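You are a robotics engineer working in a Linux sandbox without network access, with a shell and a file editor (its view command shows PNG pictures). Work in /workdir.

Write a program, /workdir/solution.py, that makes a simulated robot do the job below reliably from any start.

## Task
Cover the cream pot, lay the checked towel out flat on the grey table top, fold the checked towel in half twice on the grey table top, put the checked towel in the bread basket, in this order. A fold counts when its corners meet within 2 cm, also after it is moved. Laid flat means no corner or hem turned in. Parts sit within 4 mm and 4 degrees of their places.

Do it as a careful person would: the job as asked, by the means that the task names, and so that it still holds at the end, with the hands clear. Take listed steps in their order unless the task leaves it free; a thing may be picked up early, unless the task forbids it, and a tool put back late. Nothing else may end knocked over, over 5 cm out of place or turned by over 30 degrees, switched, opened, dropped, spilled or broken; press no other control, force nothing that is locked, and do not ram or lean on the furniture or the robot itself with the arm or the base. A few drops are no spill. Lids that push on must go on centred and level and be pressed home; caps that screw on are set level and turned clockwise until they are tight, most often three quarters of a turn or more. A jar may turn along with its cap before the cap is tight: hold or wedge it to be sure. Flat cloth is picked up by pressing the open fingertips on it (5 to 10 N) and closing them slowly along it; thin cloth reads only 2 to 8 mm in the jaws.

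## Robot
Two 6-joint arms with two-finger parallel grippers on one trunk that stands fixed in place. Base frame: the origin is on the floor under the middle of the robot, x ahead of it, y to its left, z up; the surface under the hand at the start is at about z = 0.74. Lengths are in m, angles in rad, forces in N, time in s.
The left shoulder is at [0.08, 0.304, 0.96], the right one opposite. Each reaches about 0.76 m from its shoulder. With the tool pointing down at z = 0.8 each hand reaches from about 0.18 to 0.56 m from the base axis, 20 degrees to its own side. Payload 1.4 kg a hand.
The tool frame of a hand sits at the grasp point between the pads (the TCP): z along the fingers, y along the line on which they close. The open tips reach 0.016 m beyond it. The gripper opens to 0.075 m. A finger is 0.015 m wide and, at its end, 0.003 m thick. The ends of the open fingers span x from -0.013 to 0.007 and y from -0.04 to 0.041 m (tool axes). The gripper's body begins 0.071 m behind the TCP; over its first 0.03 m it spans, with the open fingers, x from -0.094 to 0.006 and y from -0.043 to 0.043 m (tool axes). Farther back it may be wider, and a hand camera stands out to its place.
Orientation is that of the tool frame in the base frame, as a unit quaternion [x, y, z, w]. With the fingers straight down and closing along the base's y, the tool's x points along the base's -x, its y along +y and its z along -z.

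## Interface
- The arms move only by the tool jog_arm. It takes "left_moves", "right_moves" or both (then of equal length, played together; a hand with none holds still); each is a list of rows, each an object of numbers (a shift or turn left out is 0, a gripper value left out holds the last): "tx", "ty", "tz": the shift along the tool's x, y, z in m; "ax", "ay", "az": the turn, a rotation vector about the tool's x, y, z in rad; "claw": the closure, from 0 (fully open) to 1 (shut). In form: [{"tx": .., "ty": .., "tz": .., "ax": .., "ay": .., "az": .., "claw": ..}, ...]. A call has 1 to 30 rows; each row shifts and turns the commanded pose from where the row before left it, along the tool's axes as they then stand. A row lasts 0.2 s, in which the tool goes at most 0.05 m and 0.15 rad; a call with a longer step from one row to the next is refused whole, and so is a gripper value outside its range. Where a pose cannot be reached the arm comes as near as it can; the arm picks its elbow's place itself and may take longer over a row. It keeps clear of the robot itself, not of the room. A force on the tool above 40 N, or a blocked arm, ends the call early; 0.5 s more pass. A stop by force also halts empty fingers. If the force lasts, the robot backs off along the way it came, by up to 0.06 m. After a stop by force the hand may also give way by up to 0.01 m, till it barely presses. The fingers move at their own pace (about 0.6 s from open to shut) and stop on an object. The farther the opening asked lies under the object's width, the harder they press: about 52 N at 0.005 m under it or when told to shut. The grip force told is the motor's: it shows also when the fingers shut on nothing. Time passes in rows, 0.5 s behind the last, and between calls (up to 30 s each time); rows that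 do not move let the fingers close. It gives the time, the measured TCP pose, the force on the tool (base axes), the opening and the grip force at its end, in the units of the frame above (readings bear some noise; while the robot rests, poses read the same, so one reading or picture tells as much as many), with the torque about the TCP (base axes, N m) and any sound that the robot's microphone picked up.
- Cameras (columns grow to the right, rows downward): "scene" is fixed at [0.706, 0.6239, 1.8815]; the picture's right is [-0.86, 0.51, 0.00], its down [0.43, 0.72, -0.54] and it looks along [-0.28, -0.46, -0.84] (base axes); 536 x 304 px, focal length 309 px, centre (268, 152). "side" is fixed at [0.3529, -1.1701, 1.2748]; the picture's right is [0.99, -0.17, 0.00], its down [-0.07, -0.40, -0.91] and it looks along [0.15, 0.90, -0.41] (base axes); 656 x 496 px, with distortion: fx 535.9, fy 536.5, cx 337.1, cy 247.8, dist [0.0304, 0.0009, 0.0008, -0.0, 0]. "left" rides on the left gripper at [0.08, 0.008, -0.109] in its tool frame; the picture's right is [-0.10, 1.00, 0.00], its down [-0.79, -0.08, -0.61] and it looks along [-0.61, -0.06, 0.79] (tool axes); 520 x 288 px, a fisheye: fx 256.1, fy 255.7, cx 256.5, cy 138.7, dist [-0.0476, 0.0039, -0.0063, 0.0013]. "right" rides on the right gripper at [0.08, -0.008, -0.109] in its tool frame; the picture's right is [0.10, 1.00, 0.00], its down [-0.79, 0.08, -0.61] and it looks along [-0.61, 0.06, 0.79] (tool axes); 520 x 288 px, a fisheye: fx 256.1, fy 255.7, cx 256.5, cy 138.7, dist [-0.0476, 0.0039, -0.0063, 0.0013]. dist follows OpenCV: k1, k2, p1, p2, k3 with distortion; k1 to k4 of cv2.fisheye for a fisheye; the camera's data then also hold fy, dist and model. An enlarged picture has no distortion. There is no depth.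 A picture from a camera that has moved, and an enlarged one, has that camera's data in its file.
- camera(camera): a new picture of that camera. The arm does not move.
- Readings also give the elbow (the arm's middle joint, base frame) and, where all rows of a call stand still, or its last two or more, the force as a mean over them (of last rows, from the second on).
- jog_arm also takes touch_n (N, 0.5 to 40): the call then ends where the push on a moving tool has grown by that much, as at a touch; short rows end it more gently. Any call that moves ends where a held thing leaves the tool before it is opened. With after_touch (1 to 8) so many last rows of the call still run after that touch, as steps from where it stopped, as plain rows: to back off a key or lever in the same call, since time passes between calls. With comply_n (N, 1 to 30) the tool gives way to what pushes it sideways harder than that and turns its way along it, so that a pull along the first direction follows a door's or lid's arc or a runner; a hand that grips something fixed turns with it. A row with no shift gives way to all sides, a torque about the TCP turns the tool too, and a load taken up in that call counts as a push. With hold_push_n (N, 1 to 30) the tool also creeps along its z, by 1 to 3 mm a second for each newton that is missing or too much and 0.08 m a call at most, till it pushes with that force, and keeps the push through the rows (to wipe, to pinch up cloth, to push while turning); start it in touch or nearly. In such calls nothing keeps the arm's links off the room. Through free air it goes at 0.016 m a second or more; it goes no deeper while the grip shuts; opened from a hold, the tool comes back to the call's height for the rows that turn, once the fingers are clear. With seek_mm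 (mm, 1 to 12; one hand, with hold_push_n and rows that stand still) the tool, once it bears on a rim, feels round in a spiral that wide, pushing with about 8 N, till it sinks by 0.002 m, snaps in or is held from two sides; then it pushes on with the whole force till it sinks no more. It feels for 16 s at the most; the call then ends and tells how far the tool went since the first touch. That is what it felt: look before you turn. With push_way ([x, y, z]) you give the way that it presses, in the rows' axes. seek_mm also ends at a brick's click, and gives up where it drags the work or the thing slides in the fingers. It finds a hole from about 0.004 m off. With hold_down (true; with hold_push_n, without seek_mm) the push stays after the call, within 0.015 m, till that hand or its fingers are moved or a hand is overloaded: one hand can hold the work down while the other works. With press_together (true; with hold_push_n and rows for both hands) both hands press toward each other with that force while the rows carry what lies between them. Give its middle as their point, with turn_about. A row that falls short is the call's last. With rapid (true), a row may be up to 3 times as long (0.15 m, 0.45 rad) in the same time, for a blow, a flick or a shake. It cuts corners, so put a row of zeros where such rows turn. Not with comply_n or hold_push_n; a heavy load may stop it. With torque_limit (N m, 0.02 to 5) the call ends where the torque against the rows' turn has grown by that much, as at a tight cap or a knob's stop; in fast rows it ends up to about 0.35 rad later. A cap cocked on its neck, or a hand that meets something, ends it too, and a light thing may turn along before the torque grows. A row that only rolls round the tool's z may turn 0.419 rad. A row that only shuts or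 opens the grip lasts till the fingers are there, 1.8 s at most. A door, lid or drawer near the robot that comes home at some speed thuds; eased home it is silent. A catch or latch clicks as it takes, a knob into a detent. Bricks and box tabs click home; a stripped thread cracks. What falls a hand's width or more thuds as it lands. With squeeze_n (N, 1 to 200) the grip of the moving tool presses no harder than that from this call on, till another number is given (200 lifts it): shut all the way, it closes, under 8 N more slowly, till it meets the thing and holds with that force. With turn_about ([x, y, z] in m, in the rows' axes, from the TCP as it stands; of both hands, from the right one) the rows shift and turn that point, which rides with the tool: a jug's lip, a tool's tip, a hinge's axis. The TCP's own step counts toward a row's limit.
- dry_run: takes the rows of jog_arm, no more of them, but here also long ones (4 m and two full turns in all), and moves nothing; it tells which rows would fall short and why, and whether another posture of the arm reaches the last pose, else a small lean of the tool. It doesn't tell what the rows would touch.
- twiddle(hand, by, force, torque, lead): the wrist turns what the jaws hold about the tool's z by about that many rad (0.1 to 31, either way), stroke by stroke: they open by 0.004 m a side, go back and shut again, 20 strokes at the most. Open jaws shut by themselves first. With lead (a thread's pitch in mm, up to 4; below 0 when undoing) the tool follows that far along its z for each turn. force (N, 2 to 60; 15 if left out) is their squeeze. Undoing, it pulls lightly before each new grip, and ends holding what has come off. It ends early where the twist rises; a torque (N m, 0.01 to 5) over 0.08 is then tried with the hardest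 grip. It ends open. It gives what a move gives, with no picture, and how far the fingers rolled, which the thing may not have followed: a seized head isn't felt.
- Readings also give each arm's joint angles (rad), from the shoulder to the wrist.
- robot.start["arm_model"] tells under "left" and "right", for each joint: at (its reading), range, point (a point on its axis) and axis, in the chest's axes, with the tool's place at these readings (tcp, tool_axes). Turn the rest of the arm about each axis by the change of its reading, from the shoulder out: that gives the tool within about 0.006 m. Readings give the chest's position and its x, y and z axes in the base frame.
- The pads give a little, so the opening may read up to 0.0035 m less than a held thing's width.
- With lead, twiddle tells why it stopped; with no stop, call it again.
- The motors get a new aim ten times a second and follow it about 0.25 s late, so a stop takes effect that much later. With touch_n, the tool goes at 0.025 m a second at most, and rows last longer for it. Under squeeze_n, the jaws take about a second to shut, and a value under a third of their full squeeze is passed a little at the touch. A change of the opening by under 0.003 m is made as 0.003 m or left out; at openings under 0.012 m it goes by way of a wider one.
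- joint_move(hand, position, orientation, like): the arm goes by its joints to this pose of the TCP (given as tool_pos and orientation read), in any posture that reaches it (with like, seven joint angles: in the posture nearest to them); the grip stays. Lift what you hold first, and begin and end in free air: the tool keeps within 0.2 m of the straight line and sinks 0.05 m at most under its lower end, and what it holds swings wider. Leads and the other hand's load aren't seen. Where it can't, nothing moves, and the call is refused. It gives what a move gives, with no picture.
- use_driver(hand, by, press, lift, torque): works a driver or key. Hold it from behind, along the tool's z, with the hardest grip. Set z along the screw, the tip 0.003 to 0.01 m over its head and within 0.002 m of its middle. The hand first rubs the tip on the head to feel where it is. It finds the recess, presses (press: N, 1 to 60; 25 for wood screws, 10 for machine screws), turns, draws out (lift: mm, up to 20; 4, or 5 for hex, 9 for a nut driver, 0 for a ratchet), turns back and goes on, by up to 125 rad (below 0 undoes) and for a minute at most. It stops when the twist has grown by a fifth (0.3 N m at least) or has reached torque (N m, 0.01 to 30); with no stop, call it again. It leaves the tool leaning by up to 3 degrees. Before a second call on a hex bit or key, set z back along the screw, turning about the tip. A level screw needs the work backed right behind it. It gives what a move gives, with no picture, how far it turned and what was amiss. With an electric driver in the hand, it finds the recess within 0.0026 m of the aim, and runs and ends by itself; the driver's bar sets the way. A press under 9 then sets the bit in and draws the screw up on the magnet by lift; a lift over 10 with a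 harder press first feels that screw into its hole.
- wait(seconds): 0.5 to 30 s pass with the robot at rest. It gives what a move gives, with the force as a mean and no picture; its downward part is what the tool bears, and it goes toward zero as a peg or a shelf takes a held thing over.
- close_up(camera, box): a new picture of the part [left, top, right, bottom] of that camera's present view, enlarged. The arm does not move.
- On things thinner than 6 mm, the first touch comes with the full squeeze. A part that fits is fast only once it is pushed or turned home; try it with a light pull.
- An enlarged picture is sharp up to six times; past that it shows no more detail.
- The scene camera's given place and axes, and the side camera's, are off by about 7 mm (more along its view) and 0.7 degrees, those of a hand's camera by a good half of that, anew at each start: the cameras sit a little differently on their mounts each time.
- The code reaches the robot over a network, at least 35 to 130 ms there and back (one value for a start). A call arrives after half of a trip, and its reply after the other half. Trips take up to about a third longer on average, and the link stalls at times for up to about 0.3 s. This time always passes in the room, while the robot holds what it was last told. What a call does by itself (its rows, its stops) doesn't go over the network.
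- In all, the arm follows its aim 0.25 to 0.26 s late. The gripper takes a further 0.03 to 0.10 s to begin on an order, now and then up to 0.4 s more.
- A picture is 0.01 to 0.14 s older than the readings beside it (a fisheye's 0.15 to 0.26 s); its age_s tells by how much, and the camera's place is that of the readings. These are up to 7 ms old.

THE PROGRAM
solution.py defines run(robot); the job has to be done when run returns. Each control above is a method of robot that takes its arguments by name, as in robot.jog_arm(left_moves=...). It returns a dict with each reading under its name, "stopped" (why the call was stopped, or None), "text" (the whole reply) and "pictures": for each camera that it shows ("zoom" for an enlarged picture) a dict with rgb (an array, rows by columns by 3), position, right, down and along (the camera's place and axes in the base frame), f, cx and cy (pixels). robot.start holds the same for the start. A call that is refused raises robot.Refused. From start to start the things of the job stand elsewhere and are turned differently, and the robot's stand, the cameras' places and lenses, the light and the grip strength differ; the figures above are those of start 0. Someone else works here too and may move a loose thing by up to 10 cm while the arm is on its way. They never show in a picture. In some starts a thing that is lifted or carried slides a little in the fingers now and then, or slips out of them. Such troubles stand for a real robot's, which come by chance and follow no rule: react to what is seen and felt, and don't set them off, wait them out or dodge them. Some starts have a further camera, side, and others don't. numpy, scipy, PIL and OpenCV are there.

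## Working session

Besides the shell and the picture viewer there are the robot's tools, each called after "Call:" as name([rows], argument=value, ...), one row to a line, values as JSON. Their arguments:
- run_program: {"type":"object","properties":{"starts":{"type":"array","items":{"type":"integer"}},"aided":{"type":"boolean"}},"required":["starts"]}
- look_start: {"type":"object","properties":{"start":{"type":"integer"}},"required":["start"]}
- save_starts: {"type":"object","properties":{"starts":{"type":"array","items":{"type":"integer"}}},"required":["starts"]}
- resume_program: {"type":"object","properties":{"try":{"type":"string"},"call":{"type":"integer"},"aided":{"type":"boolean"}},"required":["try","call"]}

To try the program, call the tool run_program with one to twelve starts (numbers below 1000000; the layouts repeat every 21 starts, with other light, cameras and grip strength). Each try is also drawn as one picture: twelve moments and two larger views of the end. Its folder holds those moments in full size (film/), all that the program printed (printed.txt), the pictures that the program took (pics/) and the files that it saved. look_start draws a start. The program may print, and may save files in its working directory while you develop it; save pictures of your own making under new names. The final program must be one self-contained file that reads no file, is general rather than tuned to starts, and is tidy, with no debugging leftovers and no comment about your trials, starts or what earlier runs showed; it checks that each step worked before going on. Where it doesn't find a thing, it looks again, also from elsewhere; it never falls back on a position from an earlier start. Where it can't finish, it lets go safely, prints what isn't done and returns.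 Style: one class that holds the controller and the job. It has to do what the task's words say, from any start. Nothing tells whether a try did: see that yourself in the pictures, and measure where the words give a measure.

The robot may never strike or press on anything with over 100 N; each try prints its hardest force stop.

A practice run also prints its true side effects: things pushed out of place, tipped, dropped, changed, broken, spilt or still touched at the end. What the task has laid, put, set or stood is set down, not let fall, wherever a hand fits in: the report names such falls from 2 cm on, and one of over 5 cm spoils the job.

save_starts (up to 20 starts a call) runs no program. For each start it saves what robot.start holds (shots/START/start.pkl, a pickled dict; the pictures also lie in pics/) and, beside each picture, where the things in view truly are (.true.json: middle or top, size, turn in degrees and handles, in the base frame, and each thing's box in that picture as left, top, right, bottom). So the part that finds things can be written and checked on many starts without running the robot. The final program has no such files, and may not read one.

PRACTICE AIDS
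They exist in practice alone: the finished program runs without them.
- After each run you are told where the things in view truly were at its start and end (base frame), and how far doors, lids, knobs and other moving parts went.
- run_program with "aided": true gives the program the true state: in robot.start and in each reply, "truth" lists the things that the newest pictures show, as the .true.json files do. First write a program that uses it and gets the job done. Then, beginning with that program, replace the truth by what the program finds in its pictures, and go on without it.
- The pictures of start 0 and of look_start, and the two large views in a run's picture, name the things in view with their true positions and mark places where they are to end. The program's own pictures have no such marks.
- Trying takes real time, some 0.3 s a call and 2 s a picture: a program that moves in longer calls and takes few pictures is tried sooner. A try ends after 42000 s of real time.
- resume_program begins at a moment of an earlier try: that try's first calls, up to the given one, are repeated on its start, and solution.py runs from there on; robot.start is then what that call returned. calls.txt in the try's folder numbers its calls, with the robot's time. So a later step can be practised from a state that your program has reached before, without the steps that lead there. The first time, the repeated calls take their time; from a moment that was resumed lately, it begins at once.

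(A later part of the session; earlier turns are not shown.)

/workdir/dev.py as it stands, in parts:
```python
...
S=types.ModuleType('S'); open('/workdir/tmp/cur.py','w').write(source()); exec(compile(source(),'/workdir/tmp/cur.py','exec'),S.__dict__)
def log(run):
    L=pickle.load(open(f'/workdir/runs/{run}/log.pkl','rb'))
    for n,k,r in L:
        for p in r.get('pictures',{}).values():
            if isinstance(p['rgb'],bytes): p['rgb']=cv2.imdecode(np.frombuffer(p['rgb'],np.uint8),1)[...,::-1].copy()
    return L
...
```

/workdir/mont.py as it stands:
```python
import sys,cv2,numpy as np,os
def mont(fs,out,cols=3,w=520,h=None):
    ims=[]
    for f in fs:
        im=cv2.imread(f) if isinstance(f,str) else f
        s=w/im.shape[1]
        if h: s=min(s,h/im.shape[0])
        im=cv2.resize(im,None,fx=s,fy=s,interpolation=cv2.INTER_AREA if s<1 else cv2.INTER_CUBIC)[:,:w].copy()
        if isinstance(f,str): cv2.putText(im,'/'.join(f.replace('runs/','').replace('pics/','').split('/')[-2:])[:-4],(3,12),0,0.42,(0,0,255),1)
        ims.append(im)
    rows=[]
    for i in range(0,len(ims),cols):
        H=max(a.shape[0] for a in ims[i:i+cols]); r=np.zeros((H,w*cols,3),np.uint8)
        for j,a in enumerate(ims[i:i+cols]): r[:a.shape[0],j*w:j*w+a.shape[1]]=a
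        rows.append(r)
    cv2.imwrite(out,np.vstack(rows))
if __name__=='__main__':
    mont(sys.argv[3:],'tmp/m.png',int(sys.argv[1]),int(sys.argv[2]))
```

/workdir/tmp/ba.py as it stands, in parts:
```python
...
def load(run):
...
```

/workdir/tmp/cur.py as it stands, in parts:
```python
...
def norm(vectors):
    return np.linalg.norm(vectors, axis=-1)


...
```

View /workdir/tmp/m.png

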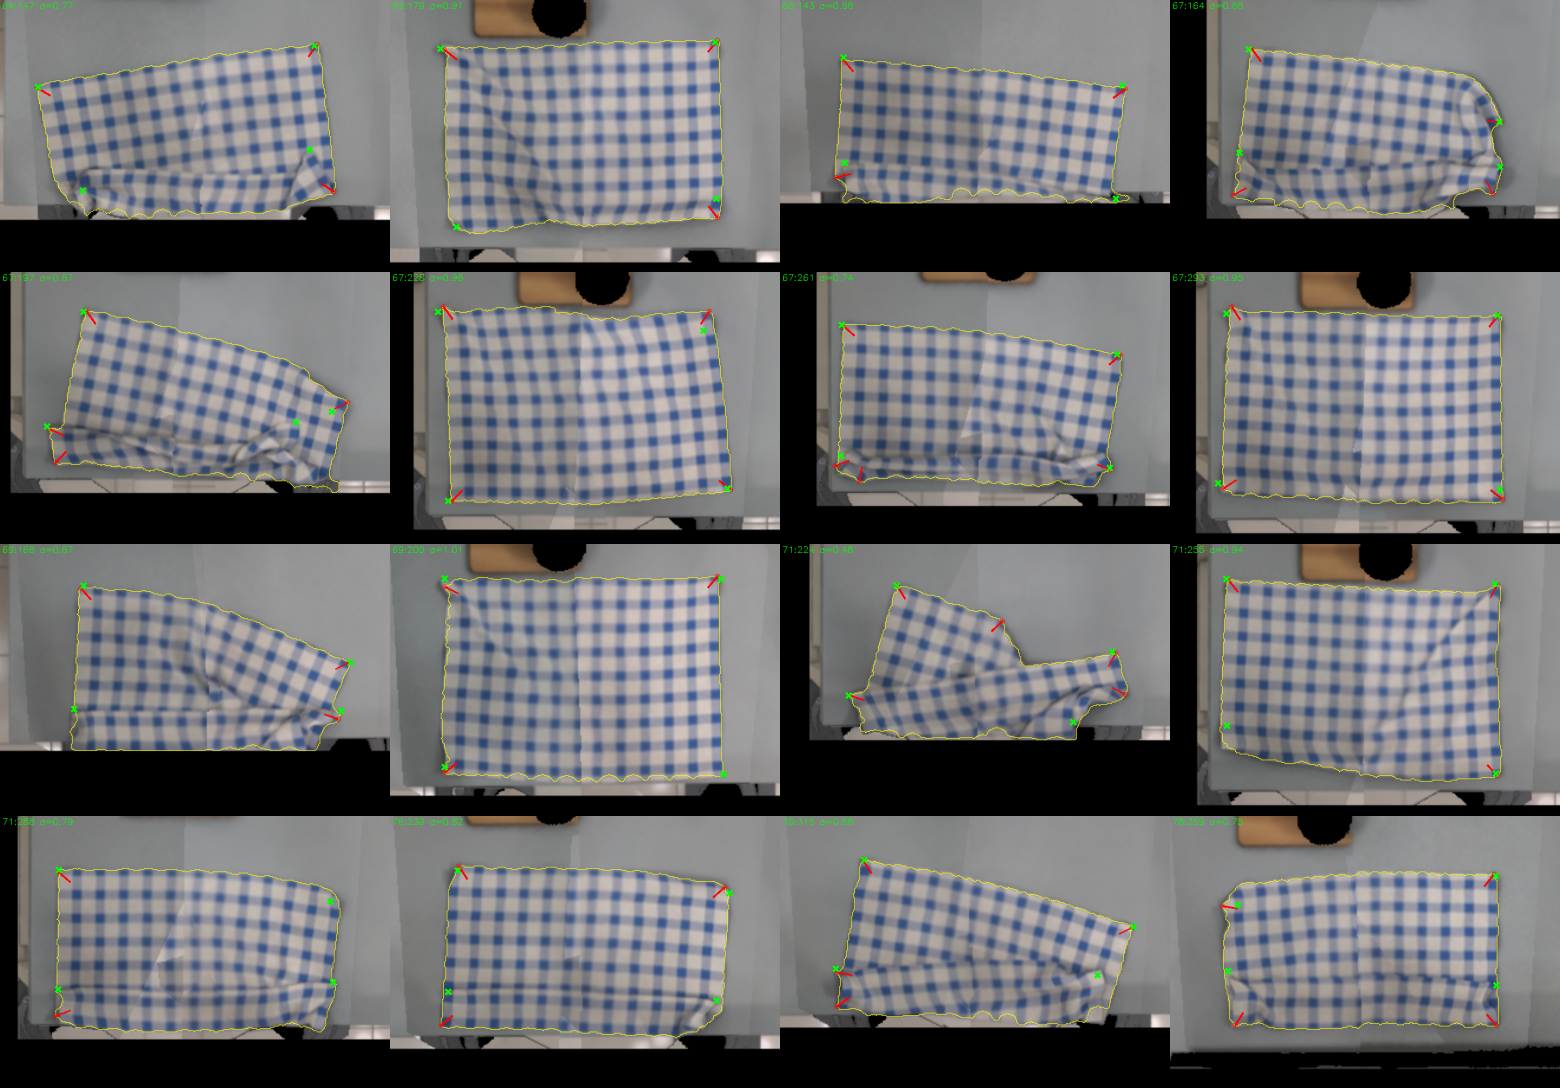

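```bash
cd /workdir && which gcc cc clang tcc g++ rustc; python3 -c "import numba" ; python3 -c "import mujoco"; for a in 64:166 67:215 67:280 69:187 71:242; do s=${a%:*}; c=${a#*:}; echo == $a; awk -v c=$c '{n=substr($1,2)+0} n>=c-20 && n<=c+14' runs/024_start$s/out.txt | grep -E "towel|pinched|corner|\] (left|right)" | sed 's/np.float64//g' | cut -c1-170; done; for a in 64:200 67:311; do s=${a%:*}; c=${a#*:}; echo == $a; awk -v c=$c '{n=substr($1,2)+0} n>=c-20 && n<=c+1' runs/024_start$s/out.txt | cut -c1-190; done
```

```text
== 64:166
[147 235s 1445r]  towel [[0.329, -0.142, 0.743], [0.26, 0.242, 0.75], [0.435, 0.318, 0.741], [0.505, -0.15, 0.745]] 0.73 0.779
[149 240s 1452r] corner right [ 0.504 -0.154] 0.87
[155 249s 1488r] pinched {'right': 0.0016}
[158 255s 1528r] corner left [0.432 0.316] 0.47
[163 263s 1583r] pinched {'left': 0.0025}
[168 274s 1664r]  towel [[0.491, -0.204, 0.81], [0.453, 0.25, 0.809], [0.476, 0.285, 1.108], [0.471, -0.19, 1.112]] 0.11 1.12
[170 278s 1692r] left [0.552 0.261 0.772]
[170 278s 1692r] right [ 0.545 -0.191  0.766]
[179 287s 1726r]  towel [[0.318, -0.186, 0.741], [0.27, 0.255, 0.761], [0.573, 0.281, 0.749], [0.583, -0.183, 0.741]] 0.86 0.765
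== 67:215
[197 315s 2087r]  towel [[0.28, -0.235, 0.742], [0.273, 0.187, 0.746], [0.467, 0.125, 0.749], [0.298, -0.295, 0.741]] 0.64 0.783
[199 320s 2098r] corner left [0.466 0.124] 0.87
[204 327s 2134r] pinched {'left': 0.0023}
[207 333s 2167r] corner right [ 0.328 -0.316] 0.53
[212 340s 2212r] pinched {'right': 0.0017}
[217 352s 2295r]  towel [[0.393, -0.281, 0.845], [0.464, 0.176, 0.813], [0.426, 0.21, 1.122], [0.42, -0.259, 1.09]] 0.14 1.127
[219 355s 2327r] left [0.498 0.189 0.771]
[219 355s 2327r] right [ 0.492 -0.278  0.769]
[228 365s 2360r]  towel [[0.23, -0.283, 0.741], [0.209, 0.19, 0.741], [0.529, 0.207, 0.759], [0.497, -0.242, 0.744]] 0.92 0.759
== 67:280
[261 416s 2727r]  towel [[0.225, -0.248, 0.745], [0.245, 0.207, 0.751], [0.467, 0.206, 0.748], [0.417, -0.26, 0.741]] 0.71 0.778
[263 422s 2740r] corner left [0.462 0.206] 0.78
[268 433s 2801r] pinched {'left': 0.0029}
[271 438s 2834r] corner right [ 0.42  -0.254] 0.55
[277 446s 2890r] pinched {'right': 0.0021}
[282 458s 2960r]  towel [[0.459, -0.257, 0.8], [0.43, 0.211, 0.806], [0.434, 0.202, 1.122], [0.419, -0.254, 1.122]] 0.13 1.122
[284 461s 2981r] left [0.496 0.188 0.769]
[284 461s 2981r] right [ 0.495 -0.246  0.773]
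[293 470s 3002r]  towel [[0.234, -0.266, 0.741], [0.245, 0.211, 0.741], [0.532, 0.197, 0.759], [0.529, -0.262, 0.741]] 0.91 0.759
== 69:187
[168 270s 1632r]  towel [[0.278, -0.081, 0.741], [0.282, 0.371, 0.741], [0.49, 0.356, 0.741], [0.36, -0.097, 0.741]] 0.64 0.776
[170 276s 1644r] corner left [0.48  0.362] 0.81
[175 284s 1682r] pinched {'left': 0.002}
[178 287s 1709r] corner right [ 0.362 -0.088] 0.85
[184 296s 1777r] pinched {'right': 0.002}
[189 306s 1857r]  towel [[0.459, -0.094, 0.811], [0.446, 0.36, 0.821], [0.475, 0.368, 1.105], [0.463, -0.086, 1.116]] 0.14 1.117
[191 310s 1887r] left [0.548 0.358 0.772]
[191 310s 1887r] right [ 0.549 -0.07   0.771]
[200 320s 1913r]  towel [[0.247, -0.098, 0.741], [0.259, 0.374, 0.754], [0.578, 0.374, 0.744], [0.577, -0.094, 0.741]] 0.97 0.756
== 71:242
[224 380s 2528r]  towel [[0.31, -0.264, 0.741], [0.237, 0.182, 0.741], [0.422, 0.101, 0.741], [0.191, -0.198, 0.741]] 0.47 0.776
[226 386s 2541r] corner right [ 0.304 -0.264] 0.39
[231 394s 2594r] pinched {'right': 0.0023}
[234 396s 2621r] corner left [0.246 0.172] -0.29
[239 405s 2690r] pinched {'left': 0.0023}
[244 416s 2779r]  towel [[0.424, -0.261, 1.133], [0.437, 0.197, 1.108], [0.418, 0.202, 0.799], [0.447, -0.257, 0.82]] 0.11 1.133
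[246 420s 2809r] left [0.499 0.182 0.771]
[246 420s 2809r] right [ 0.499 -0.249  0.77 ]
[255 430s 2833r]  towel [[0.535, -0.256, 0.749], [0.543, 0.199, 0.741], [0.295, 0.198, 0.741], [0.214, -0.257, 0.75]] 0.9 0.761
== 64:200
[181 293s 1734r] corner right [ 0.582 -0.186] 0.83
[187 306s 1790r] pinched {'right': 0.0025}
[190 311s 1826r] corner left [0.586 0.27 ] 0.79
[196 320s 1884r] pinched {'left': 0.0021}
[198 327s 1919r] !! stopped: stopped in row 7 (right hand): the force on the tool changed by as much as was asked; the commanded pose now lies on the row's line, as far along as t
[198 327s 1919r] stretched 0.44 1.3
[199 330s 1932r] !! stopped: stopped in row 4 (left hand): the force on the tool changed by as much as was asked; the commanded pose now lies on the row's line, as far along as th
[199 330s 1932r] stretched 0.45 1.6
[200 332s 1948r] !! stopped: stopped in row 5 (left hand): the force on the tool changed by as much as was asked; the commanded pose now lies on the row's line, as far along as th
[200 332s 1948r] TROUBLE the towel has slipped from the jaws
[201 332s 1949r]  towel [[0.412, 0.234, 0.741], [0.429, 0.343, 0.875], [0.432, 0.293, 1.135], [0.397, 0.267, 0.747]] 0.09 1.151
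== 67:311
[292 470s 3001r] laid
[293 470s 3002r]  towel [[0.234, -0.266, 0.741], [0.245, 0.211, 0.741], [0.532, 0.197, 0.759], [0.529, -0.262, 0.741]] 0.91 0.759
[293 470s 3002r] flat? 0.944 [0.323 0.477] [0.01  0.012 0.006 0.017] [-0.319  0.003  0.013 -0.31 ]
[293 470s 3002r] ROUND 0.94 [(np.float64(1.0), np.True_, np.True_), (np.float64(0.84), np.False_, np.False_)] [np.float64(0.61), np.float64(0.13), np.float64(0.76), np.float64(0.64)]
[295 476s 3011r] corner left [0.534 0.2  ] 0.63
[300 487s 3048r] pinched {'left': 0.0027}
[303 492s 3076r] corner right [ 0.532 -0.262] 0.82
[308 500s 3107r] pinched {'right': 0.0017}
[310 506s 3143r] !! stopped: stopped in row 7 (left hand): the force on the tool changed by as much as was asked; the commanded pose now lies on the row's line, as far along as th
[310 506s 3143r] stretched 0.46 2.4
[311 509s 3155r] !! stopped: stopped in row 5 (left hand): the held thing left the tool; the commanded pose is now the measured one
[311 509s 3155r] TROUBLE the towel has slipped from the jaws
[312 509s 3156r]  towel [[0.447, -0.331, 0.841], [0.421, -0.341, 0.741], [0.345, -0.26, 0.747], [0.384, -0.315, 1.121]] 0.14 1.136which: no gcc in (/usr/local/sbin:/usr/local/bin:/usr/sbin:/usr/bin:/sbin:/bin)
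which: no cc in (/usr/local/sbin:/usr/local/bin:/usr/sbin:/usr/bin:/sbin:/bin)
which: no clang in (/usr/local/sbin:/usr/local/bin:/usr/sbin:/usr/bin:/sbin:/bin)
which: no tcc in (/usr/local/sbin:/usr/local/bin:/usr/sbin:/usr/bin:/sbin:/bin)
which: no g++ in (/usr/local/sbin:/usr/local/bin:/usr/sbin:/usr/bin:/sbin:/bin)
which: no rustc in (/usr/local/sbin:/usr/local/bin:/usr/sbin:/usr/bin:/sbin:/bin)
Traceback (most recent call last):
  File "<string>", line 1, in <module>
    import numba
ModuleNotFoundError: No module named 'numba'
```

```bash
cd /workdir
cat > tmp/t4.py <<'E'
import sys; sys.path.insert(0,'.')
from dev import *
L=pickle.load(open('runs/024_start67/log.pkl','rb'))
for i in range(276,294):
    n,k,r=L[i]; print(i,n,r.get('time_s'),{a:len(b) for a,b in k.items() if 'moves' in a},k.get('rapid'),'truth' in r,[t['own_corners'][0] for t in r.get('truth',[]) if 'own_corners' in t])
k=L[283][1]
for h in S.HANDS:
    print(h); 
    for row in k[h+'_moves']: v=np.array(list(row.values())); print('  ',round(S.norm(v[:3]),3),round(S.norm(v[3:6]),3))
    print(L[281][2][h+'_joint angles'],L[283][2][h+'_joint angles'])
E
OMP_NUM_THREADS=1 python3 tmp/t4.py; cat tmp/chain.py | head -12; grep -h -A1 "hanging" runs/024_start63/out.txt | grep towel | cut -c1-150 | head -5
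```

```text
276 jog_arm 445.1 {'right_moves': 3} None True [[0.235, -0.247, 0.743]]
277 jog_arm 446.5 {'right_moves': 4} None True [[0.235, -0.247, 0.742]]
278 jog_arm 449.3 {'left_moves': 11, 'right_moves': 11} None True [[0.432, -0.252, 0.815]]
279 jog_arm 452.9 {'left_moves': 9, 'right_moves': 9} None True [[0.418, -0.255, 0.832]]
280 jog_arm 455.1 {'left_moves': 8, 'right_moves': 8} None True [[0.418, -0.252, 0.836]]
281 jog_arm 457.9 {'left_moves': 11, 'right_moves': 11} None True [[0.458, -0.257, 0.8]]
282 close_up None {} None True [[0.459, -0.257, 0.8]]
283 jog_arm 460.5 {'left_moves': 10, 'right_moves': 10} True True [[0.235, -0.266, 0.741]]
284 jog_arm 461.4 {'left_moves': 2, 'right_moves': 2} None True [[0.235, -0.266, 0.741]]
285 jog_arm 462.6 {'left_moves': 1, 'right_moves': 1} None True [[0.234, -0.266, 0.741]]
286 jog_arm 464.1 {'left_moves': 5, 'right_moves': 5} None True [[0.234, -0.266, 0.741]]
287 jog_arm 468.7 {'left_moves': 20, 'right_moves': 20} None True [[0.234, -0.266, 0.741]]
288 close_up None {} None True [[0.234, -0.266, 0.741]]
289 close_up None {} None True [[0.234, -0.266, 0.741]]
290 jog_arm 470.5 {'left_moves': 6, 'right_moves': 6} None True [[0.234, -0.266, 0.741]]
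291 close_up None {} None True [[0.234, -0.266, 0.741]]
292 close_up None {} None True [[0.234, -0.266, 0.741]]
293 close_up None {} None True [[0.234, -0.266, 0.741]]
left
   0.07 0.038
   0.129 0.109
   0.096 0.238
   0.121 0.225
   0.099 0.178
   0.104 0.055
   0.029 0.02
   0.024 0.007
   0.019 0.0
   0.0 0.0
[0.218, 0.133, 0.0, 1.187, 1.299, 1.635, 1.145] [0.145, 0.904, 0.0, 1.257, 0.909, 1.518, 0.955]
right
   0.068 0.041
   0.126 0.165
   0.089 0.302
   0.116 0.228
   0.096 0.183
   0.103 0.055
   0.029 0.02
   0.024 0.007
   0.019 0.0
   0.0 0.0
[0.075, 0.122, 0.0, 1.208, 1.382, 1.616, 1.084] [0.037, 0.984, 0.0, 1.119, 1.082, 1.559, 0.906]
import numpy as np, cv2
def lagged(rows,model,dt,extra=0.6):
    P=np.vstack([[0,0],np.cumsum(rows,0)]); t=np.arange(0,len(rows)*.2+extra,dt); tk=np.arange(len(P))*.2
    d,t1,t2=model; u=np.c_[np.interp(t-d,tk,P[:,0]),np.interp(t-d,tk,P[:,1])]
    for tau in (t1,t2):
        if tau:
            y=np.zeros(2); o=[]
            for q in u: y=y+(q-y)*dt/tau; o.append(y)
            u=np.array(o)
    return u
def sim(rows,h0,model,L=.31,n=10,mu=.6,damp=.5,dt=.001,edge=-9):
    u=lagged(rows,model,dt)+[0,h0]; l=L/n
[114 173s 969r]  towel [[0.464, -0.077, 1.036], [0.452, 0.341, 0.824], [0.462, 0.496, 1.037], [0.476, 0.127, 0.793]] 0.11 1.043
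[132 202s 1179r]  towel [[0.461, -0.08, 1.038], [0.432, 0.345, 0.842], [0.452, 0.497, 1.063], [0.458, 0.119, 0.806]] 0.13 1.063
[150 237s 1443r]  towel [[0.464, -0.074, 1.038], [0.446, 0.359, 0.857], [0.459, 0.506, 1.017], [0.46, 0.132, 0.815]] 0.12 1.053
[169 269s 1684r]  towel [[0.463, -0.069, 1.034], [0.43, 0.362, 0.858], [0.435, 0.502, 1.021], [0.451, 0.149, 0.826]] 0.12 1.06
[243 408s 2719r]  towel [[0.467, -0.067, 1.028], [0.471, 0.331, 0.798], [0.457, 0.521, 1.035], [0.465, 0.096, 0.829]] 0.12 1.051
```

```bash
cd /workdir; ls; wc -l src/*.py
```

```text
__pycache__
build.sh
dev.py
mont.py
pics
runs
shots
solution.py
src
src_010
src_013
src_015
src_016
src_023
src_old
start0
tmp
v.sh
  201 src/00_head.py
  179 src/10_motion.py
  136 src/20_camera.py
  140 src/25_things.py
  106 src/30_sight.py
  143 src/35_lid.py
  287 src/40_towel.py
   90 src/50_fold.py
   42 src/devtail.py
 1324 total
```

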